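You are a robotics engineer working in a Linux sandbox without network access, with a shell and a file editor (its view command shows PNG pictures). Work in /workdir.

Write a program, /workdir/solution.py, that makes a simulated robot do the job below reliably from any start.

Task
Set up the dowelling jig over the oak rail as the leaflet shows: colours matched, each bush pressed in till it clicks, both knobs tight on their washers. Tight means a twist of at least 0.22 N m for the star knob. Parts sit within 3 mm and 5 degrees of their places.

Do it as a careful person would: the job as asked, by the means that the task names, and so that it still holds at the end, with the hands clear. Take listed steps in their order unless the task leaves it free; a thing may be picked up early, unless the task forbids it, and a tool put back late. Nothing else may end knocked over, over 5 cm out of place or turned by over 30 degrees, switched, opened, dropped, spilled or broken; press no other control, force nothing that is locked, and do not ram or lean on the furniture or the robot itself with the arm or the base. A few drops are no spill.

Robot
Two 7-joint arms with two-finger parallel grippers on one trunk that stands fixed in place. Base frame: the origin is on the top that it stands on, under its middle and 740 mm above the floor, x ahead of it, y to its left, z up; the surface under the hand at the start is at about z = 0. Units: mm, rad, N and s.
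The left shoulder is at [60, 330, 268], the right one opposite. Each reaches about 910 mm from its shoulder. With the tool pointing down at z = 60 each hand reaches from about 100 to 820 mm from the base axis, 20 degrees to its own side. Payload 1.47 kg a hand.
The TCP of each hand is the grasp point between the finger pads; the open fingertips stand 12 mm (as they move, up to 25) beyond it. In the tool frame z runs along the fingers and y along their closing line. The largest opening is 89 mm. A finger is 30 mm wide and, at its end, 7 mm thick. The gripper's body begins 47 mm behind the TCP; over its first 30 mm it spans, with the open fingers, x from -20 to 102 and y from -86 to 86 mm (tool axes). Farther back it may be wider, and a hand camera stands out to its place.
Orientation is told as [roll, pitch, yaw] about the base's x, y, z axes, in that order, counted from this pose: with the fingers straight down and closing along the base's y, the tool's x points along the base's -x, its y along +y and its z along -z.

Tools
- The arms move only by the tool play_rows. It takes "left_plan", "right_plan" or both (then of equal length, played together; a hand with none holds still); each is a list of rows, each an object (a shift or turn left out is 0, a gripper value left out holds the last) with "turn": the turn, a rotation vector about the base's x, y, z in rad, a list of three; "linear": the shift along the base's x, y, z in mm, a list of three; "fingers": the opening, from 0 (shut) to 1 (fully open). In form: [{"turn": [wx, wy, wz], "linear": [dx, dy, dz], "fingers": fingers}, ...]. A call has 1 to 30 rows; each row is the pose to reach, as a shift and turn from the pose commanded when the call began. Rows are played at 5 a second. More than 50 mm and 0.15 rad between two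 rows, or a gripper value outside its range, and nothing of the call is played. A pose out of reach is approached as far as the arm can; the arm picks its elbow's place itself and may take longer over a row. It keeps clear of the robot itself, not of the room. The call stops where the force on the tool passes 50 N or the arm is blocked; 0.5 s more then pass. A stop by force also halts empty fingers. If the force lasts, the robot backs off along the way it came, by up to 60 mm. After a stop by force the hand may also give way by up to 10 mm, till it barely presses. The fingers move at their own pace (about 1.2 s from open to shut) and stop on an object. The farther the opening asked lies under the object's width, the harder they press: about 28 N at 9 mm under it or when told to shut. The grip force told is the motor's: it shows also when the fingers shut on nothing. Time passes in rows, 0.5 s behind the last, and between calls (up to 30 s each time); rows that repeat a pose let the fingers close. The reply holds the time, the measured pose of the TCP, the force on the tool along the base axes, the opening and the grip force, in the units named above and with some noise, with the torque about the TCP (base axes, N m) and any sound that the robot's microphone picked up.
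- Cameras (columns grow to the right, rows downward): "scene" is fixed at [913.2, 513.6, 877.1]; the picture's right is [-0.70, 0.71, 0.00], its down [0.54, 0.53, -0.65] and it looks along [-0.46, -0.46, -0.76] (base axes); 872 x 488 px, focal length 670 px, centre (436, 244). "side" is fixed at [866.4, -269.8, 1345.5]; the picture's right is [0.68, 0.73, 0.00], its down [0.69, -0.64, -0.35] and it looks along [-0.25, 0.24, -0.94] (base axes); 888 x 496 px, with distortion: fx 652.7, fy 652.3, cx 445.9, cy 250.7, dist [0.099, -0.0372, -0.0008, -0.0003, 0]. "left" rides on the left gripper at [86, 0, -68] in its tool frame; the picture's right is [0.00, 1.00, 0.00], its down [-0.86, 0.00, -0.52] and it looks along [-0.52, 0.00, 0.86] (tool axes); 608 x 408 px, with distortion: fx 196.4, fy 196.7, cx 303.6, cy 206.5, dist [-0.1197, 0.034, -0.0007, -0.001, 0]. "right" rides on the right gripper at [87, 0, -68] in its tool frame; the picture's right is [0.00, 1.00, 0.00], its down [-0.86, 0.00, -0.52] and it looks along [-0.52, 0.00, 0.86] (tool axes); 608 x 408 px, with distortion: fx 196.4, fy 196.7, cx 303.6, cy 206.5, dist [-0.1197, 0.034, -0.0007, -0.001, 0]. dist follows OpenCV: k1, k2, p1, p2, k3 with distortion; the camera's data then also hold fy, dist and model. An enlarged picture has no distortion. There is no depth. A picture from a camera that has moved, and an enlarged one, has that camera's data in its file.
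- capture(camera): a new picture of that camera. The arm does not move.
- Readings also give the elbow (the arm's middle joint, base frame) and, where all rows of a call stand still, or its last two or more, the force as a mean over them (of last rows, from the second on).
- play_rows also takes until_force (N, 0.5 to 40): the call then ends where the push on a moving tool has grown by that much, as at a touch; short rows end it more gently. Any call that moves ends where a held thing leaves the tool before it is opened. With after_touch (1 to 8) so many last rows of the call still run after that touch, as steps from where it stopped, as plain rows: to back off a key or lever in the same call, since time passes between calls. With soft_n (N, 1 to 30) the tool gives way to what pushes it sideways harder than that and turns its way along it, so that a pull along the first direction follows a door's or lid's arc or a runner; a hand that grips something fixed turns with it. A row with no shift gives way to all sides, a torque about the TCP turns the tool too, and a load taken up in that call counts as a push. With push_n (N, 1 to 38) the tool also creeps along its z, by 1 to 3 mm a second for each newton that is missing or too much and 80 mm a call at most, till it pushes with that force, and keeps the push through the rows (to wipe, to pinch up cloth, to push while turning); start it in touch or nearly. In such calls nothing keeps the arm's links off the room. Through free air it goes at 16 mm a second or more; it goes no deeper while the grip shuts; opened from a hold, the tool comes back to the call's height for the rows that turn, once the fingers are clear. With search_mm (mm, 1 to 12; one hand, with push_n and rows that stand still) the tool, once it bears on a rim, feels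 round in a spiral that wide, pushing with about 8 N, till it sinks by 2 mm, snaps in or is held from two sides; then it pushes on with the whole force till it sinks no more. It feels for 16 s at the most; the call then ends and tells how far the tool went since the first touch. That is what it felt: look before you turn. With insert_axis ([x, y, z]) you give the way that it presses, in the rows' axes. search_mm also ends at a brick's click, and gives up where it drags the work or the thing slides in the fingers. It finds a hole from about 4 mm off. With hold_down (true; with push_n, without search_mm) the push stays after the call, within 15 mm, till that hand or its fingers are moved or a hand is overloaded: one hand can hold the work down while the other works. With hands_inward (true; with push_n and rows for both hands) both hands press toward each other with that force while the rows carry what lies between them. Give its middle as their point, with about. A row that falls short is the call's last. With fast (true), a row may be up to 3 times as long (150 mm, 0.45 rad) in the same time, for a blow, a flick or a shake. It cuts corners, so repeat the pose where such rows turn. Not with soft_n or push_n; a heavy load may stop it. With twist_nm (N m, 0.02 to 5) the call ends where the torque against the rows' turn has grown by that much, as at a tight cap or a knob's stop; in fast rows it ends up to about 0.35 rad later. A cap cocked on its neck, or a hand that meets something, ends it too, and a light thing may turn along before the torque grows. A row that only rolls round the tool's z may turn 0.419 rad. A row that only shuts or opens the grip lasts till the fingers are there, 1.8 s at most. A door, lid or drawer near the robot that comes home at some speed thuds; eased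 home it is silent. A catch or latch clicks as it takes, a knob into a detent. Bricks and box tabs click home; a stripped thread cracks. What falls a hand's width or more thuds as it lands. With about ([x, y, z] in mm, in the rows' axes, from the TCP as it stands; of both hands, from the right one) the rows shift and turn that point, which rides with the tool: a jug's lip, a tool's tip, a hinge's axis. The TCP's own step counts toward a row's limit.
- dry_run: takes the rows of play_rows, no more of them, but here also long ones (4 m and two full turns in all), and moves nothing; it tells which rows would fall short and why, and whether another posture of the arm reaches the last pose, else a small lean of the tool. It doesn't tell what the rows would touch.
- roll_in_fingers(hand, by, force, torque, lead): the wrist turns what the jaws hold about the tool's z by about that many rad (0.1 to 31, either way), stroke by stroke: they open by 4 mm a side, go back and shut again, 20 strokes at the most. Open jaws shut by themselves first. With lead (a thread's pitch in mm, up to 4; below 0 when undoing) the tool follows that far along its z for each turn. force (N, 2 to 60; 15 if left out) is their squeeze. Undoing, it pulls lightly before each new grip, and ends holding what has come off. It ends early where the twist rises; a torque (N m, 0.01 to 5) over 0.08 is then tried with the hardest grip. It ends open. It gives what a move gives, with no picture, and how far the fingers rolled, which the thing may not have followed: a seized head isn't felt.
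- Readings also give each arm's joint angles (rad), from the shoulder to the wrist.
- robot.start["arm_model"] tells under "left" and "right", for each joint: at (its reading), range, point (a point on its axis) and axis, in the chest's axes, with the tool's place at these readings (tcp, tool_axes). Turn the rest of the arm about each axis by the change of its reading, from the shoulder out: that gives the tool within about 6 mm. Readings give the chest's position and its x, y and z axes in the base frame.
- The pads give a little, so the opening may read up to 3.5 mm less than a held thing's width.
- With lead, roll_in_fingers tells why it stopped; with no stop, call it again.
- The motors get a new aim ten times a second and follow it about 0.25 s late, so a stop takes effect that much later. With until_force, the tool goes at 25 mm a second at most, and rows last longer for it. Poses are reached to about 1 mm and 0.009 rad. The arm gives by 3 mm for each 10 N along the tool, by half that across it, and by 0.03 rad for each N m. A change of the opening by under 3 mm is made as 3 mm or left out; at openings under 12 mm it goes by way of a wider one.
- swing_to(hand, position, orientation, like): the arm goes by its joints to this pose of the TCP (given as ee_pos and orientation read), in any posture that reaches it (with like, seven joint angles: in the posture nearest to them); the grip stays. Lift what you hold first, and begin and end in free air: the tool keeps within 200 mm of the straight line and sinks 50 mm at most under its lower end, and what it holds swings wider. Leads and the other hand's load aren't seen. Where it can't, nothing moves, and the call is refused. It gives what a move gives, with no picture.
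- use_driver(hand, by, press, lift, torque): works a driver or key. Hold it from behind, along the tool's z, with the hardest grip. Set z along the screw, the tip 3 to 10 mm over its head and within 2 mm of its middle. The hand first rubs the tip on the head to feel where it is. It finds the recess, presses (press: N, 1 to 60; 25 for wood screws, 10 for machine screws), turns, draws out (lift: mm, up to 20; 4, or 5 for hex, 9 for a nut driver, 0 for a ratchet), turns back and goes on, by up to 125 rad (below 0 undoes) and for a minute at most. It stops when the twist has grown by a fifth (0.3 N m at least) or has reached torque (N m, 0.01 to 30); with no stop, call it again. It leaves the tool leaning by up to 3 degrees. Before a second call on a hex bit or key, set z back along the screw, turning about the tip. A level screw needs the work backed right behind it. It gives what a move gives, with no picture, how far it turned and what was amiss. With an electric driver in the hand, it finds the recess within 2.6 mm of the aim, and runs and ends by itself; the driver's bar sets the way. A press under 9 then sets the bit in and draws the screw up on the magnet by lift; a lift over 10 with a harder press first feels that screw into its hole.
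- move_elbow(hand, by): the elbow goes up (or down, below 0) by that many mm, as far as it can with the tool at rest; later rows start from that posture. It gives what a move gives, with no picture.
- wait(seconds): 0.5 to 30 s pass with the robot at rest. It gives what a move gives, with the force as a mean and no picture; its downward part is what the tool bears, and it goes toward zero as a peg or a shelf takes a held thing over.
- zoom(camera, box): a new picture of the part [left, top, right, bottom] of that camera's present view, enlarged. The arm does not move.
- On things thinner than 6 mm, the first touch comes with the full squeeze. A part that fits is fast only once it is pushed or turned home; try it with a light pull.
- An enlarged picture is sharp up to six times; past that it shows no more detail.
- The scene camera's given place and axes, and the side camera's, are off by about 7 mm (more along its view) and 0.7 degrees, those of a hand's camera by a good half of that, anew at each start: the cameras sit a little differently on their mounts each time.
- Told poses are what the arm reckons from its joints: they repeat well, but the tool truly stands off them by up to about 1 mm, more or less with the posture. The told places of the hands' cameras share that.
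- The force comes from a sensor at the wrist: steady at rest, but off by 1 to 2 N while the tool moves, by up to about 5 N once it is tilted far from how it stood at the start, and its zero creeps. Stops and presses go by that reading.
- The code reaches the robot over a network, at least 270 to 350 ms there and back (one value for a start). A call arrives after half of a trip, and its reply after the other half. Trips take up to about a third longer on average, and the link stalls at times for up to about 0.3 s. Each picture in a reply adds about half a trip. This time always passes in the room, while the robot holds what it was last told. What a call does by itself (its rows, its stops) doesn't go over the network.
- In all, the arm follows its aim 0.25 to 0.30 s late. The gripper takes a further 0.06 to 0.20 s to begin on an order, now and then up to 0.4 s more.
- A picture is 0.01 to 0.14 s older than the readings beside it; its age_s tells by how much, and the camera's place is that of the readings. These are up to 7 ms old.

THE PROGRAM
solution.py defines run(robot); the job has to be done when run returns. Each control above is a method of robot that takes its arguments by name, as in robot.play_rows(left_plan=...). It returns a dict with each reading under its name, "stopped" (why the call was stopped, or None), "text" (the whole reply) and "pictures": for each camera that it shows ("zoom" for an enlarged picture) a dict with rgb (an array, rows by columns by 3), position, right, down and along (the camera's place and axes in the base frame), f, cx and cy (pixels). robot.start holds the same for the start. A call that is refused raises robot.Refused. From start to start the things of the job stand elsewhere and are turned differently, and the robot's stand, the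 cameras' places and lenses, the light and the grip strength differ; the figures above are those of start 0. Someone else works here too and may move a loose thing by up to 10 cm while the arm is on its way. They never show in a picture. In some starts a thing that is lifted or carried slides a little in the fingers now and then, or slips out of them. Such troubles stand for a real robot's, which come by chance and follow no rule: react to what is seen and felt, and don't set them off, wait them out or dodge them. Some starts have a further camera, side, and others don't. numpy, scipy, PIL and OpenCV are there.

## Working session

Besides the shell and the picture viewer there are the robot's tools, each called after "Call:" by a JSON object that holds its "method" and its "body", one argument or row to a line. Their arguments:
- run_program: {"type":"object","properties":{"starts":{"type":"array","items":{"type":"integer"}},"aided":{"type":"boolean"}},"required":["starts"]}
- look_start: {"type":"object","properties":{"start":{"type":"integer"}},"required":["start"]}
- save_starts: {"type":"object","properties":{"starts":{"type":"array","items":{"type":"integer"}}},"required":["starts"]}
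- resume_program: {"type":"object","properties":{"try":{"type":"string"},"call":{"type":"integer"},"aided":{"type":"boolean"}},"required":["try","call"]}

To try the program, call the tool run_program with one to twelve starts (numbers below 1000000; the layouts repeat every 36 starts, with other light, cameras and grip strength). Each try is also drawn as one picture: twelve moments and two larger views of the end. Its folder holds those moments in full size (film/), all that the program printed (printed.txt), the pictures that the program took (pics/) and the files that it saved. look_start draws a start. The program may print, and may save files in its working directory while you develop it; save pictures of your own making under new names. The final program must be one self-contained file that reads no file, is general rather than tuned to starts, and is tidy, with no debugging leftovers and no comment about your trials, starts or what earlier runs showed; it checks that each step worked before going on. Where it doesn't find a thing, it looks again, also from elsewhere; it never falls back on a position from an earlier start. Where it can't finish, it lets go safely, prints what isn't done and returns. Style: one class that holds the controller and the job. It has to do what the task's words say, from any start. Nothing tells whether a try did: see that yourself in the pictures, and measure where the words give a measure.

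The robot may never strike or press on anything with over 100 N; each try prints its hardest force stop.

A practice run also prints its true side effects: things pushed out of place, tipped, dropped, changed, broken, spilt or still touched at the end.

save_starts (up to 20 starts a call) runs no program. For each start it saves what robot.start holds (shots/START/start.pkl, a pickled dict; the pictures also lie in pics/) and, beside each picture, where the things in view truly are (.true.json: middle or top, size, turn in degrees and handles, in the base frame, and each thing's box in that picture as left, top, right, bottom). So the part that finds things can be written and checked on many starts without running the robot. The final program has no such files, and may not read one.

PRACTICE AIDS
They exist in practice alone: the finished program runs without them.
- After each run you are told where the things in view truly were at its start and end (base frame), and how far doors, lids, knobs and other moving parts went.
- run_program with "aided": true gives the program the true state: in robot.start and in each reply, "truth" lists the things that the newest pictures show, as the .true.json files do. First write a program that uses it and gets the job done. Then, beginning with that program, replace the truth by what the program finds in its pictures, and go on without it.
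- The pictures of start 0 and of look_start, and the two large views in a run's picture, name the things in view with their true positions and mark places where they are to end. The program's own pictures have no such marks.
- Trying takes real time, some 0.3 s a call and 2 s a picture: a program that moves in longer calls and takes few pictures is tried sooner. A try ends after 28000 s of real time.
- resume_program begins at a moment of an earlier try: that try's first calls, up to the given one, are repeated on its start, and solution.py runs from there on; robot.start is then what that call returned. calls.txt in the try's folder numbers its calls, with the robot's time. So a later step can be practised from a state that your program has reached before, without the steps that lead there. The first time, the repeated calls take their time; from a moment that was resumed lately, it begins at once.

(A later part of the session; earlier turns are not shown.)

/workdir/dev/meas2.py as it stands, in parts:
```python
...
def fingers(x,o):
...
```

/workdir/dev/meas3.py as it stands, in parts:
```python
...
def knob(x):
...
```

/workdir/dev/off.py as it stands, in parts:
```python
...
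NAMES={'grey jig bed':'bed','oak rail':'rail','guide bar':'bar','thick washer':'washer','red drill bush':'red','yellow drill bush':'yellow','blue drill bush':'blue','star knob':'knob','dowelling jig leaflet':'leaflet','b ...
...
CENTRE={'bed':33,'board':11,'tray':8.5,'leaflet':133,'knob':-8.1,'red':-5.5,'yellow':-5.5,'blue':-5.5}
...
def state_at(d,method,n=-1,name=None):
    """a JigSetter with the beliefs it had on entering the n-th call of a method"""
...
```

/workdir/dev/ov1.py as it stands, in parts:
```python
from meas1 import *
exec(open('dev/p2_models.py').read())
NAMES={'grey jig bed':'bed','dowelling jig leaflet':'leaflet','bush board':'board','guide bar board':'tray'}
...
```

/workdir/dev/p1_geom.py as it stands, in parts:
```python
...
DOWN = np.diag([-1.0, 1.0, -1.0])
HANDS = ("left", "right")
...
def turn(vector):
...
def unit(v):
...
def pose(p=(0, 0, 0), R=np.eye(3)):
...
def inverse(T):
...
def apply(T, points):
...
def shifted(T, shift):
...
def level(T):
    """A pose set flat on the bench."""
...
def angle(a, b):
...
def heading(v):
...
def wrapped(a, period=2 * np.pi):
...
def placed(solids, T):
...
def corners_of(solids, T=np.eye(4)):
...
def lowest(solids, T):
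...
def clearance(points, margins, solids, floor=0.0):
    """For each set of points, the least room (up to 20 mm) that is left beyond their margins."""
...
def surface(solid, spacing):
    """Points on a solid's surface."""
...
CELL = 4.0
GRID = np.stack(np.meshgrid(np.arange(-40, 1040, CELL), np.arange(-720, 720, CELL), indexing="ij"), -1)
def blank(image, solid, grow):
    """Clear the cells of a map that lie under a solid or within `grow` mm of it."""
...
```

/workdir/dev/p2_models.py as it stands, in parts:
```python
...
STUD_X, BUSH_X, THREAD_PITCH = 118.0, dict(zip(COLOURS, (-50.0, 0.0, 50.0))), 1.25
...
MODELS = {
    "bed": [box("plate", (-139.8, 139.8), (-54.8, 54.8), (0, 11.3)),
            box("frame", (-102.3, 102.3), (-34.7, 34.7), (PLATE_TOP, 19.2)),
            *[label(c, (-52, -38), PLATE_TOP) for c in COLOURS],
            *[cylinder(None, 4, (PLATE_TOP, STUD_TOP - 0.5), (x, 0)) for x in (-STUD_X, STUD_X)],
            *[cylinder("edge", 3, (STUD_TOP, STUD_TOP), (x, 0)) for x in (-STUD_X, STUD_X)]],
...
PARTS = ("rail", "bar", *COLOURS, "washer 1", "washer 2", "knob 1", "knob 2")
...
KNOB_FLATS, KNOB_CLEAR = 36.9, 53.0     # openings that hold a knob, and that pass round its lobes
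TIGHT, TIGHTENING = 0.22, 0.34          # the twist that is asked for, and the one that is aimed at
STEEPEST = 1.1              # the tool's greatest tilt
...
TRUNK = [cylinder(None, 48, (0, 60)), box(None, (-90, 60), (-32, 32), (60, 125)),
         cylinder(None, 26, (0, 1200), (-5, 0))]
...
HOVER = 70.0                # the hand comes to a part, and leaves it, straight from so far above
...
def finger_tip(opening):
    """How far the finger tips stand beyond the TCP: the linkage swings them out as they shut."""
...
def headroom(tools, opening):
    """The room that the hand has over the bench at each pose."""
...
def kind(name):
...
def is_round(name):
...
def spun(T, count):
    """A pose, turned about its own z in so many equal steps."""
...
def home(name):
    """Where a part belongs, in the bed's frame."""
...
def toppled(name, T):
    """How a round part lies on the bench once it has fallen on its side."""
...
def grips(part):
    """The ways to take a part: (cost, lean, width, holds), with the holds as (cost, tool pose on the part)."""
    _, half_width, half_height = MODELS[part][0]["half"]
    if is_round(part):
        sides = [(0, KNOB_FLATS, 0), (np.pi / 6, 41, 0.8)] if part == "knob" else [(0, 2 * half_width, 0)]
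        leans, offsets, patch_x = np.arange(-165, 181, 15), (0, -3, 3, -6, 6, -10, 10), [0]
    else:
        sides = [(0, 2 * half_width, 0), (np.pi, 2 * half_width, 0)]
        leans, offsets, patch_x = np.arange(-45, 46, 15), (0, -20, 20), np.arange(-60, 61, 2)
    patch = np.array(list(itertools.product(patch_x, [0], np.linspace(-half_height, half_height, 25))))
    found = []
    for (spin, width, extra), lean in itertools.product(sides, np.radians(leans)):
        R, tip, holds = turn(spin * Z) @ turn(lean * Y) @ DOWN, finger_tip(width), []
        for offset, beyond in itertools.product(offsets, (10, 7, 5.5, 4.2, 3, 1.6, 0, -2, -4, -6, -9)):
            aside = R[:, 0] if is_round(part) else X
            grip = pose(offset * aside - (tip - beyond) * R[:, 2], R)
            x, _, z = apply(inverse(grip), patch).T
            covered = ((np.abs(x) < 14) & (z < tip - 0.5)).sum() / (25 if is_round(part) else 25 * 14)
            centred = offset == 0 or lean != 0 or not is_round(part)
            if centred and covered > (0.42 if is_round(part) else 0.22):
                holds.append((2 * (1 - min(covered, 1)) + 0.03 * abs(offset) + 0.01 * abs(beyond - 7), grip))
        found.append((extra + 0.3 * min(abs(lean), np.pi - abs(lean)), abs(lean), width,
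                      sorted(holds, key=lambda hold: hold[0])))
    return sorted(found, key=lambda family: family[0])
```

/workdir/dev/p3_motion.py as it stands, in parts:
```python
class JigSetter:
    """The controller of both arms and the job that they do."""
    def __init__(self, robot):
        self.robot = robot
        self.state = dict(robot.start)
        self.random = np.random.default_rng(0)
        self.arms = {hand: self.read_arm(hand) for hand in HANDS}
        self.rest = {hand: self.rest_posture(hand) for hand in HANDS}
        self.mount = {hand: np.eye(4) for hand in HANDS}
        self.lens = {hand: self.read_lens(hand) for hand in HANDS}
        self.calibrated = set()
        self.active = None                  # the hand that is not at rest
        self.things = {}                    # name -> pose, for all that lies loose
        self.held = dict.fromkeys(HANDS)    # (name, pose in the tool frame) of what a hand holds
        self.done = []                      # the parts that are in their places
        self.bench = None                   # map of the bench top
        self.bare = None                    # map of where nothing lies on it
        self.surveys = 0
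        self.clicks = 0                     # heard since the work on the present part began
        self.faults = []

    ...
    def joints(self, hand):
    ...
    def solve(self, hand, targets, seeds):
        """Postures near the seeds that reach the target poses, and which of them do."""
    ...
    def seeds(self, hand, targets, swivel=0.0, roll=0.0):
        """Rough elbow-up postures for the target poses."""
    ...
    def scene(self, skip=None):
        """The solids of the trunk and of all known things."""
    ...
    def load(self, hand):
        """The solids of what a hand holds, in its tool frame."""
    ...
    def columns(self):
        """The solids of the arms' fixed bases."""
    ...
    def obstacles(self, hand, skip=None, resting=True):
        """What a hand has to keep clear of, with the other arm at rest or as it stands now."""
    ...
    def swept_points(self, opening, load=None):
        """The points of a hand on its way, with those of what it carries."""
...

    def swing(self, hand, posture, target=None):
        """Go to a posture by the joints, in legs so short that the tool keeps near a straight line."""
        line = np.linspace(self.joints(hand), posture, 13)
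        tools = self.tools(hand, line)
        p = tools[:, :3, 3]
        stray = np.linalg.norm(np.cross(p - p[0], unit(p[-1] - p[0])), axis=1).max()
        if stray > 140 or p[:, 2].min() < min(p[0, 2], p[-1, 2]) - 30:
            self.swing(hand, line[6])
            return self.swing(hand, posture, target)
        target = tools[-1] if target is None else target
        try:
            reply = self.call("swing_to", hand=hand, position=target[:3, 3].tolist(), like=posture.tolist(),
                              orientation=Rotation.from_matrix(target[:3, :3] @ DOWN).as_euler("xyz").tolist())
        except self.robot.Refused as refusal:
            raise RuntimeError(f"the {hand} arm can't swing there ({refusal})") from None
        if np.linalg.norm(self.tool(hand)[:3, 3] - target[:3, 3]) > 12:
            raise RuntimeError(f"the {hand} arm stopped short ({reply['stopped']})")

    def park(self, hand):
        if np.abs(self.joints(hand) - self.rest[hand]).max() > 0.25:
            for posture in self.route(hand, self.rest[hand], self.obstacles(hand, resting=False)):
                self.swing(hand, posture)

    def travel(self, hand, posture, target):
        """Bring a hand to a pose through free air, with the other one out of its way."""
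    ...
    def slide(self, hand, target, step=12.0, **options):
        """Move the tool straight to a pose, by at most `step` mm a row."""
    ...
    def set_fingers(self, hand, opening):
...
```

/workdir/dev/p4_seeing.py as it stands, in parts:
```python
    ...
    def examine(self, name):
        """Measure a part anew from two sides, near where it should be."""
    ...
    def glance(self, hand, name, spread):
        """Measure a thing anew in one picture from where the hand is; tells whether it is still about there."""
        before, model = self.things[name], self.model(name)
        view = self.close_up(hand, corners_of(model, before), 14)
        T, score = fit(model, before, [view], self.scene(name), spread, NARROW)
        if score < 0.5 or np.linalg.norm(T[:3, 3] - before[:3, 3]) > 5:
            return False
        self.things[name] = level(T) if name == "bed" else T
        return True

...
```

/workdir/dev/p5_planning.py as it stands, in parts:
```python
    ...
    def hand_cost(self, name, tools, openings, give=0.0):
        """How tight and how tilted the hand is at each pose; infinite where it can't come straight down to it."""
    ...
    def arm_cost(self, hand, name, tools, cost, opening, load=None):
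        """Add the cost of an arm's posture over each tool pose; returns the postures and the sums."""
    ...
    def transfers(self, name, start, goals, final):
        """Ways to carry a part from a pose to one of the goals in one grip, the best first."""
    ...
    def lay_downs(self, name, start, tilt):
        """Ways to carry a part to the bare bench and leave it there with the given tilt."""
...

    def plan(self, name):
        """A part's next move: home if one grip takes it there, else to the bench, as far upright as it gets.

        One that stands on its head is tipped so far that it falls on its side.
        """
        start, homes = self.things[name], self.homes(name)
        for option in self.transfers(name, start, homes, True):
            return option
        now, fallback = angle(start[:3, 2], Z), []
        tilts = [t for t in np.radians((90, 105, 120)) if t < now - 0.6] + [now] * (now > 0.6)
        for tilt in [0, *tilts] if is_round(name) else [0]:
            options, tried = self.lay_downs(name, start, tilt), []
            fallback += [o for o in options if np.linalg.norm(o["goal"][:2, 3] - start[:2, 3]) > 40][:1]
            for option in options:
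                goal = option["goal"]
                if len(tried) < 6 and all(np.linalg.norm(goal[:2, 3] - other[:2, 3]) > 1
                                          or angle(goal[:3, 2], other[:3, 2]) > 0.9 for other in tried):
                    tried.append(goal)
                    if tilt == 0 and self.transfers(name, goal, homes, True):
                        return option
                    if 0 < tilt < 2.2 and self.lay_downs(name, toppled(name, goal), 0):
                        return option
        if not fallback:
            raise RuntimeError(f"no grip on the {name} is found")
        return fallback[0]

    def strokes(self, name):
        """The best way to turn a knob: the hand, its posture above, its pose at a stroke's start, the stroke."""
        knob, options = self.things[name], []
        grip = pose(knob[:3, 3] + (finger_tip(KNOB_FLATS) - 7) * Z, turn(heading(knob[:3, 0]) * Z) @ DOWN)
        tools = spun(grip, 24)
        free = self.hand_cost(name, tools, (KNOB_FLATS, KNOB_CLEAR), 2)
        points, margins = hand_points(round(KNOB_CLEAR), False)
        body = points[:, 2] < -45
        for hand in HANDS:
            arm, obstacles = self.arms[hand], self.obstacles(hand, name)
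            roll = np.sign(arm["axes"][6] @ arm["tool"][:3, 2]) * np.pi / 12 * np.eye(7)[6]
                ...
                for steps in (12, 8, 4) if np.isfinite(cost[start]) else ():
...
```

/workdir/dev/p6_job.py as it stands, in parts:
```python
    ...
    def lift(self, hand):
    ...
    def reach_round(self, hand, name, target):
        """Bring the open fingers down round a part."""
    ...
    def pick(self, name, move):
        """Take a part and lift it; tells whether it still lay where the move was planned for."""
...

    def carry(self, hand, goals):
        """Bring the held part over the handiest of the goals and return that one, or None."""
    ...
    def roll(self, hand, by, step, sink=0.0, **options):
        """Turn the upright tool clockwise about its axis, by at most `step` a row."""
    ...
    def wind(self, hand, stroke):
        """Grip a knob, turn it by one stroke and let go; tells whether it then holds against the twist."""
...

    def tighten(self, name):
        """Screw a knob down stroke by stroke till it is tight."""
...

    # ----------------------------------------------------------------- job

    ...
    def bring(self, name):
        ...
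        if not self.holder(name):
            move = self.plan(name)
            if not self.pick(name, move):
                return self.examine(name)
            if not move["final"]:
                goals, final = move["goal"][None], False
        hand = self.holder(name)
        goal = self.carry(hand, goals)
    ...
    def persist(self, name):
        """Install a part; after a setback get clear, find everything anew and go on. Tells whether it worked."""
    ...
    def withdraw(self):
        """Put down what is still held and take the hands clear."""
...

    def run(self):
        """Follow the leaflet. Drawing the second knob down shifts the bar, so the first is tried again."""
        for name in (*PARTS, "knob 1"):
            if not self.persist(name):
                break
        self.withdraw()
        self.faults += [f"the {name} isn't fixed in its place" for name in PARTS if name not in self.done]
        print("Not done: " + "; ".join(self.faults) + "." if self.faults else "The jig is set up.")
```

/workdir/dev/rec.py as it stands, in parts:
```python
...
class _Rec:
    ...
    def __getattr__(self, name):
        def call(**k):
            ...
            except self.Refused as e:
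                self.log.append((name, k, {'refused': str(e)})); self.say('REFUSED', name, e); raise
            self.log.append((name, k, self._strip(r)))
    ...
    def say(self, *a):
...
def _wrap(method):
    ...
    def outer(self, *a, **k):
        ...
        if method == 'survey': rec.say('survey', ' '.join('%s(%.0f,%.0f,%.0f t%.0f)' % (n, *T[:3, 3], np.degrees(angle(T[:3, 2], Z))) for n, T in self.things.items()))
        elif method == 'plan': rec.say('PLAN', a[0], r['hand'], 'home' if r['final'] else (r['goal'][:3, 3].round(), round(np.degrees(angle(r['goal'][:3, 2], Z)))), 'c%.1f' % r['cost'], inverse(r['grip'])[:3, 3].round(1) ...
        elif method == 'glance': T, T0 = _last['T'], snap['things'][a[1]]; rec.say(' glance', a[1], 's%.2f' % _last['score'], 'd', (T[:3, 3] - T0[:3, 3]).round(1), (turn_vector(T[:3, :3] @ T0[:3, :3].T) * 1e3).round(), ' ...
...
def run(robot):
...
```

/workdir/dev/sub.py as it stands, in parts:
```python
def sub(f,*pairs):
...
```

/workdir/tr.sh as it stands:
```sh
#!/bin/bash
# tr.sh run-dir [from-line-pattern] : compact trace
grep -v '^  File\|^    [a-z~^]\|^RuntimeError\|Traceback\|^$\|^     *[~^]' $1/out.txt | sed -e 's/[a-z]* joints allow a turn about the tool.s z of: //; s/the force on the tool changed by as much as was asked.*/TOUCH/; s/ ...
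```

```bash
cd /workdir; grep "^P" runs/017_start10/out.txt | sed 's/  */ /g; s/REF it found.* o/REF o/'
```

```text
P [-0.52 0.14 -0.46 2.53 -1.88 -0.7 -0.07] [ 404. -489. 119.] g [ 0.38 0.45 -0.8 ] ok 0.00 o 25.5
P [-0.28 0.35 -0.23 2.09 -0.95 0.4 -0.05] [ 559. -638. 115.] g [-0.03 0.57 -0.82] REF o 25.5
P [-0.48 0.17 -0.43 2.46 -1.73 -0.52 -0.07] [ 445. -536. 111.] g [ 0.27 0.5 -0.82] ok 0.00 o 25.5
P [-0.44 0.21 -0.39 2.38 -1.57 -0.34 -0.07] [ 481. -577. 110.] g [ 0.17 0.54 -0.82] ok 0.00 o 24.1
P [-0.4 0.24 -0.35 2.31 -1.42 -0.15 -0.06] [ 511. -609. 112.] g [ 0.1 0.58 -0.81] ok 0.06 o 24.1
P [-0.36 0.28 -0.31 2.24 -1.26 0.03 -0.06] [ 534. -631. 115.] g [ 0.04 0.59 -0.8 ] ok 0.02 o 24.1
P [-0.32 0.31 -0.27 2.16 -1.11 0.22 -0.05] [ 549. -641. 116.] g [ 0. 0.59 -0.8 ] ok 0.03 o 24.1
P [-0.28 0.35 -0.23 2.09 -0.95 0.4 -0.05] [ 559. -638. 115.] g [-0.03 0.57 -0.82] ok 0.00 o 24.1
P [-0.52 0.14 -0.46 2.53 -1.88 -0.7 -0.07] [ 404. -489. 119.] g [ 0.38 0.45 -0.8 ] REF o 24.1
P [-0.34 0.3 -0.29 2.2 -1.18 0.12 -0.06] [ 542. -636. 115.] g [ 0.02 0.6 -0.8 ] ok 0.02 o 24.1
P [-0.4 0.24 -0.35 2.31 -1.42 -0.15 -0.06] [ 511. -608. 112.] g [ 0.09 0.58 -0.81] ok 0.07 o 24.1
P [-0.46 0.19 -0.41 2.42 -1.65 -0.43 -0.07] [ 464. -556. 110.] g [ 0.21 0.52 -0.82] ok 0.02 o 24.1
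P [-0.52 0.14 -0.46 2.53 -1.88 -0.7 -0.07] [ 404. -489. 119.] g [ 0.38 0.45 -0.8 ] ok 0.01 o 24.1
P [-0.47 -0.17 -0.33 1.98 -2.56 -1.06 -2.13] [ 404. -490. 345.] g [-0.4 -0.44 -0.8 ] REF o 24.1
P [-0.47 -0.17 -0.33 1.98 -2.56 -1.06 0.46] [ 404. -490. 345.] g [ 0.11 0.59 -0.8 ] ok 0.05 o 24.1
P [-0.47 -0.17 -0.33 1.98 -2.56 -1.06 -0.06] [ 404. -490. 345.] g [-0.2 0.56 -0.8 ] ok 0.00 o 24.1
P [-0.47 -0.17 -0.33 1.98 -2.56 -1.06 -0.58] [ 404. -490. 345.] g [-0.45 0.39 -0.8 ] ok 0.06 o 24.1
P [-0.47 -0.17 -0.33 1.98 -2.56 -1.06 -1.09] [ 404. -490. 345.] g [-0.58 0.12 -0.8 ] ok 0.02 o 24.1
P [-0.47 -0.17 -0.33 1.98 -2.56 -1.06 -1.61] [ 404. -490. 345.] g [-0.57 -0.19 -0.8 ] ok 0.08 o 24.1
P [-0.47 -0.17 -0.33 1.98 -2.56 -1.06 -2.13] [ 404. -490. 345.] g [-0.4 -0.44 -0.8 ] ok 0.04 o 24.1
P [-0.47 -0.17 -0.33 1.98 -2.56 -1.06 0.97] [ 404. -490. 345.] g [ 0.38 0.46 -0.8 ] REF o 24.1
P [-0.44 -0.17 -0.35 1.98 -2.57 -1.06 -1.34] [ 404. -490. 345.] g [-0.6 -0.03 -0.8 ] ok 0.07 o 24.1
P [-0.45 -0.17 -0.34 1.98 -2.57 -1.06 -0.57] [ 404. -490. 345.] g [-0.45 0.39 -0.8 ] ok 0.05 o 24.1
P [-0.46 -0.17 -0.33 1.98 -2.57 -1.06 0.2 ] [ 404. -490. 345.] g [-0.05 0.59 -0.8 ] ok 0.02 o 24.1
P [-0.47 -0.17 -0.33 1.98 -2.56 -1.06 0.97] [ 404. -490. 345.] g [ 0.38 0.46 -0.8 ] ok 0.10 o 24.1
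P [-0.95 -0.62 0. 2.18 -0. 1.58 0. ] [ 229. -566. 370.] g [-0. -0. -1.] REF o 24.1
P [-0.62 -0.22 -0.21 2.01 -2.23 -0.74 0.84] [ 481. -535. 413.] g [ 0.42 0.73 -0.54] ok 0.02 o 24.1
P [-0.67 -0.28 -0.18 2.03 -1.91 -0.41 0.72] [ 506. -607. 492.] g [ 0.48 0.83 -0.28] ok 0.01 o 24.1
P [-0.71 -0.34 -0.15 2.06 -1.59 -0.08 0.6 ] [ 476. -685. 551.] g [ 0.59 0.79 -0.15] ok 0.07 o 24.1
P [-0.76 -0.39 -0.12 2.08 -1.27 0.25 0.48] [ 407. -747. 566.] g [ 0.69 0.69 -0.2 ] ok 0.01 o 24.1
P [-0.81 -0.45 -0.09 2.11 -0.95 0.58 0.36] [ 328. -771. 535.] g [ 0.71 0.58 -0.41] ok 0.00 o 24.1
P [-0.86 -0.51 -0.06 2.13 -0.64 0.92 0.24] [ 264. -746. 473.] g [ 0.58 0.45 -0.68] ok 0.01 o 24.1
P [-0.9 -0.56 -0.03 2.16 -0.32 1.25 0.12] [ 232. -673. 409.] g [ 0.31 0.26 -0.91] ok 0.02 o 24.1
P [-0.95 -0.62 0. 2.18 -0. 1.58 0. ] [ 229. -566. 370.] g [-0. -0. -1.] ok 0.02 o 24.1
```

```bash
cd /workdir; cat > dev/calls.py <<'E'
import pickle, numpy as np, sys
np.set_printoptions(precision=1,suppress=True,linewidth=220)
log=pickle.load(open('/workdir/runs/%s/log.pkl'%sys.argv[1],'rb')); h=None
for i in range(int(sys.argv[2]),min(int(sys.argv[3])+1,len(log))):
    n,k,r=log[i]; h=k.get('hand') or k.get('camera') or ('left' if 'left_plan' in k else 'right')
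    if 'refused' in r: print(i,n,'REF'); continue
    d=''
    if n=='play_rows': rows=k[h+'_plan']; d='%dx%s %s'%(len(rows),' '.join(str(np.round(b,2 if a!='linear' else 1)) for a,b in rows[-1].items()),{a:b for a,b in k.items() if 'plan' not in a} or '')
    t=[(np.array(t['centre']),t.get('tilt')) for t in r.get('truth') or [] if len(sys.argv)>4 and sys.argv[4] in t['name']] if n=='zoom' else ''
    if n=='zoom': print(i,'zoom',r[h+'_opening'],*['%s t%s'%x for x in t]); continue
    print(i,'%.0fs'%r['time_s'],n[:5],d,np.array(r[h+'_ee_pos']),'F',np.array(r[h+'_force']),'o',r[h+'_opening'],'g',r[h+'_grasp_force'],r.get('heard') or '',str(r['stopped'] or '')[-45:])
E
python3 dev/calls.py 016_start23 72 82 rail; echo; python3 dev/calls.py 016_start23 188 194 yellow; echo;  python3 dev/calls.py 016_start23 238 242 yellow; ./tr.sh runs/016_start0 'PLAN blue' 150 | head -8
```

```text
72 126s play_ 4x[  1.8   0.6 -36.7] [-0.  0. -0.] {'until_force': 10} [147.2  35.2  75.6] F [0.1 0.5 0. ] o 58.8 g 0.0  
73 128s play_ 9x[ -0.5   0.4 -35.3] [-0.  0.  0.] {'until_force': 6} [146.9  36.2  40.1] F [0.1 0.2 0.9] o 58.8 g 0.1  
74 131s play_ 1x0.0  [146.7  36.   40.2] F [-0.3 -0.1  0.2] o 45.6 g 26.4  
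75 133s play_ 9x[ 0.  0. 70.] [0. 0. 0.]  [146.4  36.4 110.5] F [ 0.1  0.1 -1.7] o 45.6 g 27.3  


187 335s PLAN blue right home c1.5 [ 0. 0. 21.5] 13 tilts -1 0 cpu 2.2
190 342s glance blue s0.94 d [ 1.5 1.2 -0.1] [14. 0. 2.] 
192 347s lower -0.0 F [-0.2 -0.3 0.1]
194 351s . play_rows [291.4 60.3 118.7] F [ 0. -0.1 0.1] Tz -0.01 o 0.0 stopped in row 9 (right hand): the held thing left the tool; the commanded pos
194 351s !! pick the blue has left the fingers
194 351s PRINT Setback: the blue has left the fingers.
196 355s back_off 
234 430s survey bed(465,60,-0 t0) leaflet(574,-272,2 t0) board(231,-1,0 t0) tray(811,13,1 t0) blue(292,60,27 t2) knob 1(186,-58,30 t1) washer 1(186,3,Traceback (most recent call last):
  File "/workdir/dev/calls.py", line 10, in <module>
    if n=='zoom': print(i,'zoom',r[h+'_opening'],*['%s t%s'%x for x in t]); continue
                                 ~^^^^^^^^^^^^^^
KeyError: 'right_opening'
Traceback (most recent call last):
  File "/workdir/dev/calls.py", line 10, in <module>
    if n=='zoom': print(i,'zoom',r[h+'_opening'],*['%s t%s'%x for x in t]); continue
                                 ~^^^^^^^^^^^^^^
KeyError: 'right_opening'
Traceback (most recent call last):
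  File "/workdir/dev/calls.py", line 10, in <module>
    if n=='zoom': print(i,'zoom',r[h+'_opening'],*['%s t%s'%x for x in t]); continue
                                 ~^^^^^^^^^^^^^^
KeyError: 'right_opening'
```

```bash
cd /workdir; sed -i "s/'zoom',r\[h+'_opening'\],/'zoom',/" dev/calls.py; python3 dev/calls.py 016_start23 76 82 rail; echo; python3 dev/calls.py 016_start23 188 194 yellow; echo;  python3 dev/calls.py 016_start23 238 242 yellow; echo; python3 dev/calls.py 016_start0 190 194 blue; grep -h "held s" runs/016_start23/out.txt | head -3
```

```text
76 zoom [146.  38.  91.] t0
77 136s swing  [ 356.1 -244.3  114.6] F [ 0.   0.5 -1.9] o 44.8 g 25.9  
78 138s play_ 4x[ 64.3 -47.6   0. ] [0. 0. 0.]  [ 420.3 -292.2  114.4] F [ 0.   0.3 -1.6] o 44.8 g 26.3  
79 zoom [ 421. -291.   90.] t0
80 140s play_ 5x[-64.2  47.9   0.2] [ 0.  0. -0.]  [ 356.1 -243.7  115.1] F [ 0.5  0.  -0.3] o 39.6 g 1.5  
81 zoom [ 355. -245.   24.] t0
82 142s play_ 1x0.0  [ 356.1 -243.5  114. ] F [ 0.4  0.  -0.1] o 0.0 g 22.8  l; the commanded pose is now the measured one

188 zoom [ 494. -425.   12.] t70
189 340s play_ 3x[  0.7   1.2 -34.2] [-0.  0.  0.] {'until_force': 10} [ 476.6 -440.4   65.9] F [-0.1  0.2  0. ] o 38.8 g 0.1  
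190 343s play_ 9x[  0.7  -0.6 -35.5] [0. 0. 0.] {'until_force': 6} [ 477.7 -440.9   30.5] F [-0.4  0.1  0. ] o 38.8 g 0.0  
191 344s play_ 1x0.0  [ 477.8 -441.1   30.4] F [-0.3 -0.1  0. ] o 24.0 g 27.5  
192 347s play_ 9x[ 0.  0. 70.] [0. 0. 0.]  [ 477.2 -441.3  100.4] F [-0.3  0.  -0.1] o 24.0 g 27.5  
193 zoom [ 494. -425.   81.] t71
194 351s swing  [ 415.3 -311.1  124.3] F [-0.4  0.  -0.7] o 0.0 g 22.3  l; the commanded pose is now the measured one

238 zoom [ 408. -318.   12.] t90
239 426s play_ 4x[ -0.4   0.9 -36.1] [0. 0. 0.] {'until_force': 10} [ 394.5 -306.6   64. ] F [-0.4  0.6  0. ] o 38.8 g 0.0  
240 429s play_ 9x[  0.5  -0.8 -34.9] [-0. -0.  0.] {'until_force': 6} [ 395.8 -307.9   29.1] F [-0.7  0.3  0.1] o 38.8 g 0.0  
241 431s play_ 1x0.0  [ 395.7 -307.5   29.3] F [-0.9 -0.1  0.8] o 24.0 g 28.4  
242 433s play_ 9x[ 0.  0. 70.] [0. 0. 0.]  [ 395.2 -307.8   99.4] F [-0.3  0.4  0. ] o 0.0 g 11.1  l; the commanded pose is now the measured one

190 zoom [290.  60.  23.] t0
191 344s play_ 3x[  2.    0.8 -35.3] [0. 0. 0.] {'until_force': 10} [292.2  60.8  83.9] F [ 0.  -0.1  0.1] o 38.3 g 0.0  
192 347s play_ 9x[ -0.9  -0.1 -35. ] [-0. -0. -0.] {'until_force': 6} [291.4  60.1  48.9] F [-0.2 -0.3  0.1] o 38.3 g 0.1  
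193 349s play_ 1x0.0  [291.2  60.   48.8] F [ 0.  -0.2  0.2] o 24.4 g 28.1  
194 351s play_ 9x[ 0.  0. 70.] [0. 0. 0.]  [291.4  60.3 118.7] F [ 0.  -0.1  0.1] o 0.0 g 15.2  l; the commanded pose is now the measured one
76 133s  held s0.95 [ 0.8 -0.2 20.4] d [ 0.4 -0.5  0.4] [-7. -2.  2.] o 45.6 Fz -1.7
81 140s  held s0.28 [ 0.8 -0.2 20.4] d [0. 0. 0.] [0. 0. 0.] o 39.6 Fz -0.3
134 239s  held s0.88 [ 0.3  0.8 20.2] d [0.3 0.6 0.6] [ 4. -2.  1.] o 40.0 Fz -3.3
```

```bash
cd /workdir; cat > /tmp/t7.py <<'E'
exec(open('/workdir/dev/off.py').read())
def topview(j,out='m.png',extra=()):
    im=np.full((1440,1080,3),255,np.uint8)
    P=lambda p:np.c_[p[:,0]+40,720-p[:,1]].astype(np.int32)
    im[cv2.resize(j.bench.T[::-1],(1080,1440),interpolation=0)>0]=(200,235,200)
    for s,c in [(s,(0,0,0)) for s in j.scene()+j.columns()]+[(s,(0,0,255)) for s in extra]: cv2.polylines(im,[cv2.convexHull(P(s['corners']))],True,c,1,cv2.LINE_AA)
    ys,xs=np.nonzero(im.min(2)<250); im=im[ys.min():ys.max(),xs.min():xs.max()]
    cv2.imwrite(out,cv2.resize(np.rot90(im),None,fx=.7,fy=.7,interpolation=cv2.INTER_AREA))
if __name__=='__main__':
  j=state_at('runs/016_start17','plan',1)
  name='bar'; start=j.things[name]; print(start[:3,3],np.degrees(heading(start[:3,0])),np.degrees(angle(start[:3,2],Z)))
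  topview(j)
  for cost,lean,width,holds in grips(name):
    res=[]
    for hc,g in holds:
        if headroom((start@g)[None],width)[0]<0: continue
        a=j.hand_cost(name,(start@g)[None],(width,width+7))
        if np.isfinite(a[0]): res.append([inverse(g)[:3,3].round().tolist()]+[round(float(j.arm_cost(h,name,(start@g)[None],a,width+7,(name,inverse(g)))[1][0]),1) for h in HANDS])
    print('lean %.0f'%np.degrees(lean),len(res),res[:2])
E
python3 /tmp/t7.py
```

```text
[330.34   7.32   5.19] 130.77896731942772 1.5705562027946216
lean 0 0 []
lean 0 0 []
lean 15 0 []
lean 15 0 []
lean 15 0 []
lean 15 0 []
lean 30 0 []
lean 30 0 []
lean 30 0 []
lean 30 0 []
lean 45 0 []
lean 45 0 []
lean 45 0 []
lean 45 0 []
```

View /workdir/m.png

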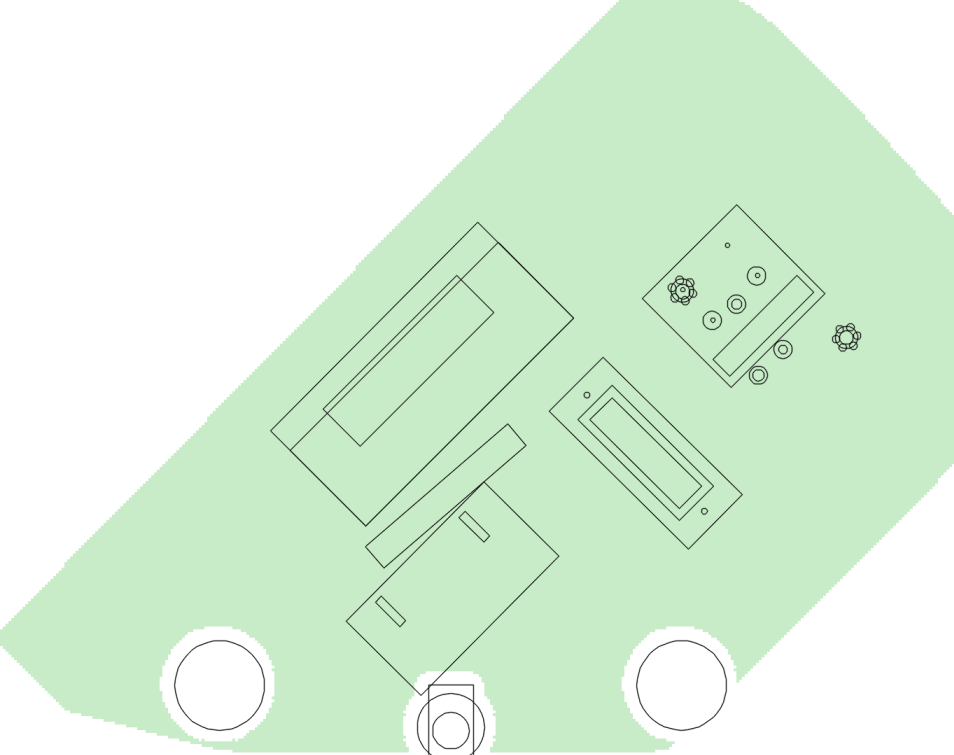

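```bash
cd /workdir; python3 - <<'E'
exec(open('dev/sub.py').read())
sub('p3_motion.py',
('    def swing(self, hand, posture, target=None):','    def park('),
'''    def swing(self, hand, posture, target=None):
        """Go to a posture by the joints, in legs so short that they are accepted and keep near a straight line."""
        line = np.linspace(self.joints(hand), posture, 13)
        tools = self.tools(hand, line)
        p, target = tools[:, :3, 3], tools[-1] if target is None else target
        stray = np.linalg.norm(np.cross(p - p[0], unit(p[-1] - p[0])), axis=1).max()
        if stray < 140 and p[:, 2].min() > min(p[0, 2], p[-1, 2]) - 30:
            try:
                reply = self.call("swing_to", hand=hand, position=target[:3, 3].tolist(), like=posture.tolist(),
                                  orientation=Rotation.from_matrix(target[:3, :3] @ DOWN).as_euler("xyz").tolist())
                if np.linalg.norm(self.tool(hand)[:3, 3] - target[:3, 3]) > 12:
                    raise RuntimeError(f"the {hand} arm stopped short: {reply['stopped']}")
                return
            except self.robot.Refused as refusal:
                if np.abs(line[-1] - line[0]).max() < 0.25:
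                    raise RuntimeError(f"the {hand} arm can't swing there: {refusal}") from None
        self.swing(hand, line[6])
        self.swing(hand, posture, target)

''',
'''        self.surveys = 0
''','''        self.unseen = {}                    # name -> where a glance has failed to see a thing
        self.surveys = 0
''')
sub('p4_seeing.py',
'''        """Measure a thing anew in one picture from where the hand is; tells whether it is still about there."""
''','''        """Measure a thing anew in one picture from where the hand is; tells whether it is still about there.

        A thing that such a picture has missed, and that closer looks then found unmoved, counts as there.
        """
''',
'''        if score < 0.5 or np.linalg.norm(T[:3, 3] - before[:3, 3]) > 5:
            return False
''','''        unmoved = np.linalg.norm(self.unseen.pop(name, np.inf) - before[:3, 3]) < 2.5
        if score < 0.5 or np.linalg.norm(T[:3, 3] - before[:3, 3]) > 5:
            if not unmoved:
                self.unseen[name] = before[:3, 3]
            return unmoved
''')
sub('p2_models.py',
'TIGHT, TIGHTENING = 0.22, 0.34          # the twist that is asked for, and the one that is aimed at',
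'''TIGHTENING = 0.4            # the twist (N m) that a knob has to hold, well over the 0.22 asked for
THREAD_RUN = 7.3            # how far a knob goes down from its first thread to its washer''',
'np.arange(-45, 46, 15), (0, -20, 20), np.arange(-60, 61, 2)','np.arange(-45, 46, 15), (0, -20, 20, -40, 40), np.arange(-80, 81, 2)')
sub('p5_planning.py',
('    def plan(self, name):','    def strokes('),
'''    def pushes(self, name):
        """Ways to push a part away from its neighbours with the shut fingers, those to the freest places first."""
        start, model, scene = self.things[name], self.model(name), self.scene(name)
        centre, corners, along = start[:3, 3], corners_of(model, start), turn(heading(start[:3, 0]) * Z) @ X
        points = np.vstack([surface(s, 6) for s in model[:2] if s["half"].min() > 0.2])
        reach, count, options = model[0]["half"][0], 12 if is_round(name) else 4, []
        for k, far, share in itertools.product(range(count), (18, 36), (0, -0.8, 0.8)):
            if share and (is_round(name) or k % 2 == 0):
                continue
            way, aside = turn(2 * np.pi * k / count * Z) @ along, share * reach * along
            gone = far * way / (1 + 3 * share ** 2)
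            path = [pose(centre + s * gone + Z, turn(s * 3 * np.cross(aside, gone) / reach ** 2) @ start[:3, :3])
                    for s in (0.3, 0.6, 1)]
            room = clearance(np.array([apply(T, points) for T in path]), np.zeros(len(points)), scene, -99)
            cell = np.rint((centre[:2] + 3 * gone[:2] - GRID[0, 0]) / CELL).astype(int)
            if room.min() < -1.5 or not self.bench[tuple(np.clip(cell, 0, np.array(self.bench.shape) - 1))]:
                continue
            spot = centre + aside + (((corners - centre) @ way).min() - 11.5) * way
            spot[2] = max(corners[:, 2].min(), 0) + 3 + finger_tip(0)
            tools = spun(pose(spot, turn((heading(way) + np.pi / 2) * Z) @ DOWN), 2)
            shift = (far + 4) * way
            free = self.hand_cost(name, tools, (0,)) + self.hand_cost(name, pose(shift) @ tools, (0,))
            for hand in HANDS:
                Q, cost = self.arm_cost(hand, name, tools, free, 0)
                if np.isfinite(cost.min()):
                    options.append(dict(cost=cost.min() - 0.3 * room[-1], hand=hand, posture=Q[cost.argmin()],
                                        tool=tools[cost.argmin()], shift=shift, goal=shifted(path[-1], -Z)))
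        return sorted(options, key=lambda option: option["cost"])

    def carriage(self, name, start):
        """A part's next move: home if one grip takes it there, else to the bench, as far upright as it gets.

        One that stands on its head is tipped so far that it falls on its side. None if there is no grip.
        """
        homes, now, fallback = self.homes(name), angle(start[:3, 2], Z), []
        for option in self.transfers(name, start, homes, True):
            return option
        tilts = [t for t in np.radians((90, 105, 120)) if t < now - 0.6] + [now] * (now > 0.6)
        for tilt in [0, *tilts] if is_round(name) else [0]:
            options, tried = self.lay_downs(name, start, tilt), []
            fallback += [o for o in options if np.linalg.norm(o["goal"][:2, 3] - start[:2, 3]) > 40][:1]
            for option in options:
                goal = option["goal"]
                if len(tried) < 6 and all(np.linalg.norm(goal[:2, 3] - other[:2, 3]) > 1
                                          or angle(goal[:3, 2], other[:3, 2]) > 0.9 for other in tried):
                    tried.append(goal)
                    if tilt == 0 and self.transfers(name, goal, homes, True):
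                        return option
                    if 0 < tilt < 2.2 and self.lay_downs(name, toppled(name, goal), 0):
                        return option
        return fallback[0] if fallback else None

    def plan(self, name):
        """A part's next move in the fingers or, where they find no grip, a push that may give them one."""
        move = self.carriage(name, self.things[name])
        if move:
            return move
        pushes = self.pushes(name)
        if not pushes:
            raise RuntimeError(f"the fingers can't get at the {name}")
        return next((push for push in pushes[:8] if self.carriage(name, push["goal"])), pushes[0])

''')
sub('p6_job.py',
('    def tighten(self, name):','    # ----------------------------------------------------------------- job'),
'''    def screw(self, name, by):
        """Screw a knob down stroke by stroke, by so much at the most; tells whether it has come tight."""
        hand, posture, start, stroke = self.strokes(name)
        before, tight = self.things[name], False
        self.set_fingers(hand, KNOB_CLEAR)
        self.travel(hand, posture, shifted(start, HOVER * Z))
        if not self.glance(hand, name, (3, 3, 1, 0.02, 0.02, 0.1)):
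            raise RuntimeError(f"the {name} isn't where it was")
        self.reach_round(hand, name, shifted(start, self.things[name][:3, 3] - before[:3, 3]))
        while by > 0.2 and not tight:
            turned = stroke / 2 + wrapped(heading(start[:3, 0]) - heading(self.tool(hand)[:3, 0]) - stroke / 2)
            if turned > 0.1:
                self.roll(hand, -turned, 0.14)
            tight = self.wind(hand, min(stroke, by))
            by -= stroke
        self.things[name][2, 3] = home(name)[2, 3]
        self.lift(hand)
        return tight

    def tighten(self, name):
        """Draw a knob tight. Alone it would lever the bar up, so the first one stops just short of its washer."""
        if any(kind(other) == "knob" for other in self.done):
            if not self.screw(name, 60):
                raise RuntimeError(f"the {name} turns and doesn't come tight")
        else:
            gap = self.things[name][2, 3] - home(name)[2, 3]
            self.screw(name, 2 * np.pi * ((THREAD_RUN if gap > 4.5 else gap) - 0.6) / THREAD_PITCH)

''',
'''    def carry(self, hand, goals):''','''    def push(self, name, move):
        """Push a part along the bench with the shut fingers."""
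        hand, tool = move["hand"], move["tool"]
        self.set_fingers(hand, 50)
        self.travel(hand, move["posture"], shifted(tool, HOVER * Z))
        if self.glance(hand, name, (4, 4, 1.2, 0.03, 0.03, 0.1)):
            self.set_fingers(hand, 0)
            self.reach_round(hand, name, tool)
            self.slide(hand, shifted(self.tool(hand), move["shift"]), 3, until_force=8)
            self.slide(hand, shifted(self.tool(hand), -4 * unit(move["shift"])))
            self.things[name] = move["goal"]
            self.lift(hand)
            self.set_fingers(hand, 50)

    def carry(self, hand, goals):''',
'''            move = self.plan(name)
            if not self.pick(name, move):
                return self.examine(name)
''','''            move = self.plan(name)
            if "shift" in move:
                self.push(name, move)
            if "shift" in move or not self.pick(name, move):
                return self.examine(name)
''',
('    def run(self):',None),
'''    def run(self):
        """Follow the leaflet; once both knobs are on, each is drawn tight again in turn."""
        steps = [*PARTS, "knob 1", "knob 2"]
        while steps and self.persist(steps[0]):
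            steps.pop(0)
        self.withdraw()
        self.faults += [f"the {name} isn't fixed in its place" for name in PARTS if name in steps]
        print("Not done: " + "; ".join(self.faults) + "." if self.faults else "The jig is set up.")
''')
sub('rec.py',"        elif method == 'plan': rec","        elif method == 'plan' and 'shift' in r: rec.say('PLAN PUSH', a[0], r['hand'], r['tool'][:3, 3], r['shift'])\n        elif method == 'plan': rec",
"self.say('REFUSED', name, e); raise","self.say('refused'); raise")
E
cat > dev/mc.py <<'E'
"""planner check on the true layouts; lying parts get a random heading"""
exec(open('/workdir/dev/off.py').read())
class Fake:
    def __init__(s,st): s.start=st
def layout(s,rng):
    st=pickle.load(open(f'shots/{s}/start.pkl','rb')); j=JigSetter(Fake(st)); seen=[]
    for f in glob.glob(f'shots/{s}/**/*.true.json',recursive=True):
        d=json.load(open(f)); d=d if isinstance(d,list) else d.get('things',d)
        for t in d:
            if t['name'] in NAMES and not any(t['name']==u['name'] and t['centre']==u['centre'] for u in seen): seen.append(t)
    for t in seen:
        n=NAMES[t['name']]; tilt=np.radians(t.get('tilt') or 0); R=turn(np.radians(t['yaw'])*Z)
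        if n in('washer','knob'): n+=' 2' if n+' 1' in j.things else ' 1'
        if is_round(n): R=turn(rng.uniform(0,7)*Z)@turn(tilt*Y)@turn((np.pi/6 if 1<tilt<2 else 0)*Z)
        c=np.array(t['centre'],float)
        if n in('bar','rail') and tilt>0.03:
            sc=[x for u in seen if NAMES[u['name']]=='tray' for x in placed(MODELS['tray'],pose((*u['centre'][:2],0),turn(np.radians(u['yaw'])*Z)))]
            P=surface(MODELS[n][0],4); Rs=[R@turn(tilt*(turn(a*Z)@X)) for a in np.arange(24)*np.pi/12]
            R=Rs[np.argmax(clearance(np.array([P@r.T+c for r in Rs]),np.zeros(len(P)),sc))]
        j.things[n]=pose(c-R@(CENTRE.get(kind(n),0)*Z),R)
    yaw=heading(j.things['leaflet'][:3,0]) if 'leaflet' in j.things else 0
    if 'leaflet' in j.things: j.things['leaflet']=level(j.things['leaflet'])
    P=np.array([T[:2,3] for T in j.things.values()])
    hull=cv2.convexHull(np.rint((np.vstack([P+d for d in((70,70),(-70,70),(70,-70),(-70,-70))])-GRID[0,0])/CELL).astype(np.int32)[:,::-1].copy())
    j.bench=cv2.fillConvexPoly(np.zeros(GRID.shape[:2],np.uint8),hull,1); j.bare=j.bench.copy()
    for x in TRUNK+j.columns(): blank(j.bench,x,16)
    return j
def chain(j,name):
    out=[]
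    for _ in range(6):
        try: r=j.plan(name)
        except RuntimeError as e: return out+['FAIL']
        j.active=r['hand']; g=r['goal']; tl=angle(g[:3,2],Z)
        if 'shift' in r: out.append('PUSH'); j.things[name]=g; continue
        o=r['hand'][0].upper()+('h' if r['final'] else '%.0f'%np.degrees(tl))
        if r['cost']>3.5: o+='(%.0f)'%r['cost']
        out.append(o)
        if r['final']: return out
        j.things[name]=toppled(name,g) if 0.5<tl<2.2 else shifted(g,-lowest(MODELS[kind(name)],g)*Z)
    return out+['LOOP']
if __name__=='__main__':
  for s in map(int,sys.argv[2:]):
    j=layout(s,np.random.default_rng(int(sys.argv[1]))); t=time.time(); line=[]
    for name in PARTS:
        if name in j.things:
            c=chain(j,name); j.things[name]=j.things['bed']@home(name)
            try:
                if kind(name)=='knob':
                    st=j.strokes(name)[3]
                    if st<3: c.append('stroke%.0f'%np.degrees(st))
            except RuntimeError: c.append('NOSTROKE')
            if len(c)>1 or len(c[0])>2: line.append(name+':'+'>'.join(c))
            del j.things[name]
        j.done.append(name)
    print(s,'%.0fs'%(time.time()-t),' '.join(line),[n for n in('leaflet','board','tray') if n not in j.things] or '',flush=True)
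E
export OMP_NUM_THREADS=1 OPENBLAS_NUM_THREADS=1; (timeout 560 python3 dev/mc.py 0 0 1 2 3 4 6 7 8 9 10 11 12 13 > /tmp/a.txt 2>&1 &  timeout 560 python3 dev/mc.py 0 17 14 15 16 18 19 20 21 22 23 24 25 > /tmp/b.txt 2>&1; wait); cat /tmp/a.txt /tmp/b.txt
```

```text
0 24s rail:Lh(4) bar:Rh(4) ['tray']
1 44s red:R90(5)>R0(4)>Rh blue:R90>R0(4)>Rh 
2 28s rail:Lh(5) bar:Lh(5) ['tray']
3 21s  
4 25s rail:Lh(5) bar:Rh(4) knob 1:Rh(5) ['tray']
6 22s blue:Rh(5) 
7 35s rail:FAIL bar:Rh(5) red:R98(4)>R0(5)>Rh ['tray']
8 34s yellow:R90(4)>R0(4)>Rh blue:Rh(4) knob 2:R90(5)>Rh(4) 
9 28s rail:Rh(4) yellow:R90(5)>R0(5)>Rh knob 2:Rh>NOSTROKE 
10 32s rail:Lh(4) yellow:L90(5)>L0(4)>Lh knob 2:Lh>NOSTROKE 
11 23s knob 2:R90(5)>Lh(5) 
12 22s rail:Rh(4) ['tray']
13 30s blue:R90(5)>R0(4)>Rh 
17 30s bar:PUSH>Lh(5) knob 2:R90(5)>Rh(4) 
14 31s red:L90(6)>L0(5)>Lh yellow:FAIL blue:Rh(5) 
15 26s rail:Lh(4) knob 2:Lh>NOSTROKE 
16 35s rail:Lh(4) yellow:R90(6)>R0(5)>Rh ['tray']
18 57s rail:Lh(4) bar:Lh(4) yellow:L90>L0(4)>Lh washer 2:L0>L0>L0>L0>L0>L0>LOOP knob 2:Lh>NOSTROKE 
19 25s rail:Lh(5) knob 2:R90(4)>Rh(5) ['tray']
20 20s rail:Rh(4) ['tray']
21 45s rail:Lh(4) yellow:L90>L0(4)>Lh blue:L90>L0(4)>Lh knob 2:Lh>NOSTROKE 
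22 34s yellow:R90(5)>R0(5)>Rh blue:R90(5)>R0(4)>Rh 
23 33s rail:Rh(4) yellow:R0(4)>Rh blue:R0(4)>Rh 
24 36s red:R90(5)>R0(4)>Rh yellow:R0(6)>Rh 
25 24s rail:Lh(4) ['tray']
```

```bash
cd /workdir; cat > /tmp/t8.py <<'E'
__name__='x'
exec(open('/workdir/dev/mc.py').read())
for s in (15,9,18):
    j=layout(s,np.random.default_rng(0))
    for n in PARTS[:-1]: j.things.pop(n,None); j.done.append(n)
    name='knob 2'; j.things[name]=knob=j.things['bed']@home(name); print(s,knob[:3,3])
    grip = pose(knob[:3, 3] + (finger_tip(KNOB_FLATS) - 7) * Z, turn(heading(knob[:3, 0]) * Z) @ DOWN)
    tools = spun(grip, 12)
    free = j.hand_cost(name, tools, (KNOB_FLATS, KNOB_CLEAR), 2); print('yaw',np.degrees([heading(t[:3,0]) for t in tools]).round(),'\nfree',free)
    for hand in HANDS:
        Q,c=j.arm_cost(hand,name,tools,np.zeros(12),KNOB_CLEAR); print(hand,c)
        hov=np.array([shifted(t,70*Z) for t in tools]); P,good=j.solve(hand,hov,j.seeds(hand,hov)); print('  ik',good*1,P[0],'room',j.room(hand,P,j.obstacles(hand,name),*j.swept_points(53)).round())
E
python3 /tmp/t8.py
```

```text
15 [156.58 148.47  76.2 ]
yaw [-168.  162.  132.  102.   72.   42.   12.  -18.  -48.  -78. -108. -138.] 
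free [0. 0. 0. 0. 0. 0. 0. 0. 0. 0. 0. 0.]
left [inf inf inf inf inf inf inf inf inf inf inf inf]
  ik [1 1 1 1 1 1 1 1 1 1 1 1] [ 1.08 -0.99 -0.    2.96  0.    1.17 -1.85] room [20. 20. 20. 20. 20. 20. 20. 20. 20. 20. 20. 20.]
right [ inf  inf  inf  inf  inf 1.05  inf  inf 1.02 1.28  inf 1.14]
  ik [1 1 1 1 1 1 1 1 1 1 0 1] [ 1.37  0.13  0.    2.08 -0.    0.93 -1.98] room [ -8.  -7. -25. -39. -11.   0.  -7.  -4.   5.   4.  -9.  -1.]
9 [ 190.04 -229.27   76.2 ]
yaw [-147. -177.  153.  123.   93.   63.   33.    3.  -27.  -57.  -87. -117.] 
free [0. 0. 0. 0. 0. 0. 0. 0. 0. 0. 0. 0.]
left [inf inf inf inf inf inf inf inf inf inf inf inf]
  ik [1 1 1 1 0 1 1 1 1 1 1 1] [ 1.34  0.4  -0.    1.7  -0.    1.04 -1.22] room [-69. -38. -41. -47. -42. -38. -36. -33. -40. -47. -44. -56.]
right [inf inf inf inf inf inf inf inf inf inf inf inf]
  ik [0 1 1 1 1 1 1 1 1 1 1 1] [ 0.66 -1.26 -0.    3.05  0.    1.35 -3.06] room [-13.   6.  20.  20.  20.  20.  20.  20.  20.  20.  20.   1.]
18 [113.02 213.06  76.2 ]
yaw [ 179.  149.  119.   89.   59.   29.   -1.  -31.  -61.  -91. -121. -151.] 
free [0. 0. 0. 0. 0. 0. 0. 0. 0. 0. 0. 0.]
left [inf inf inf inf inf inf inf inf inf inf inf inf]
  ik [0 0 0 0 0 0 0 0 0 0 0 0] [ 1.15 -1.53 -0.    3.06  0.    1.57 -2.01] room [ -3. -29. -48. -26.  -4. -13.  -3.   6.   5.   3.  -2. -13.]
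right [inf inf inf inf inf inf inf inf inf inf inf inf]
  ik [1 1 1 1 1 1 1 1 1 0 1 1] [ 1.47  0.31 -0.    1.83 -0.    1.   -1.65] room [-74. -64. -66. -77. -72. -72. -75. -62. -61. -61. -74. -74.]
```

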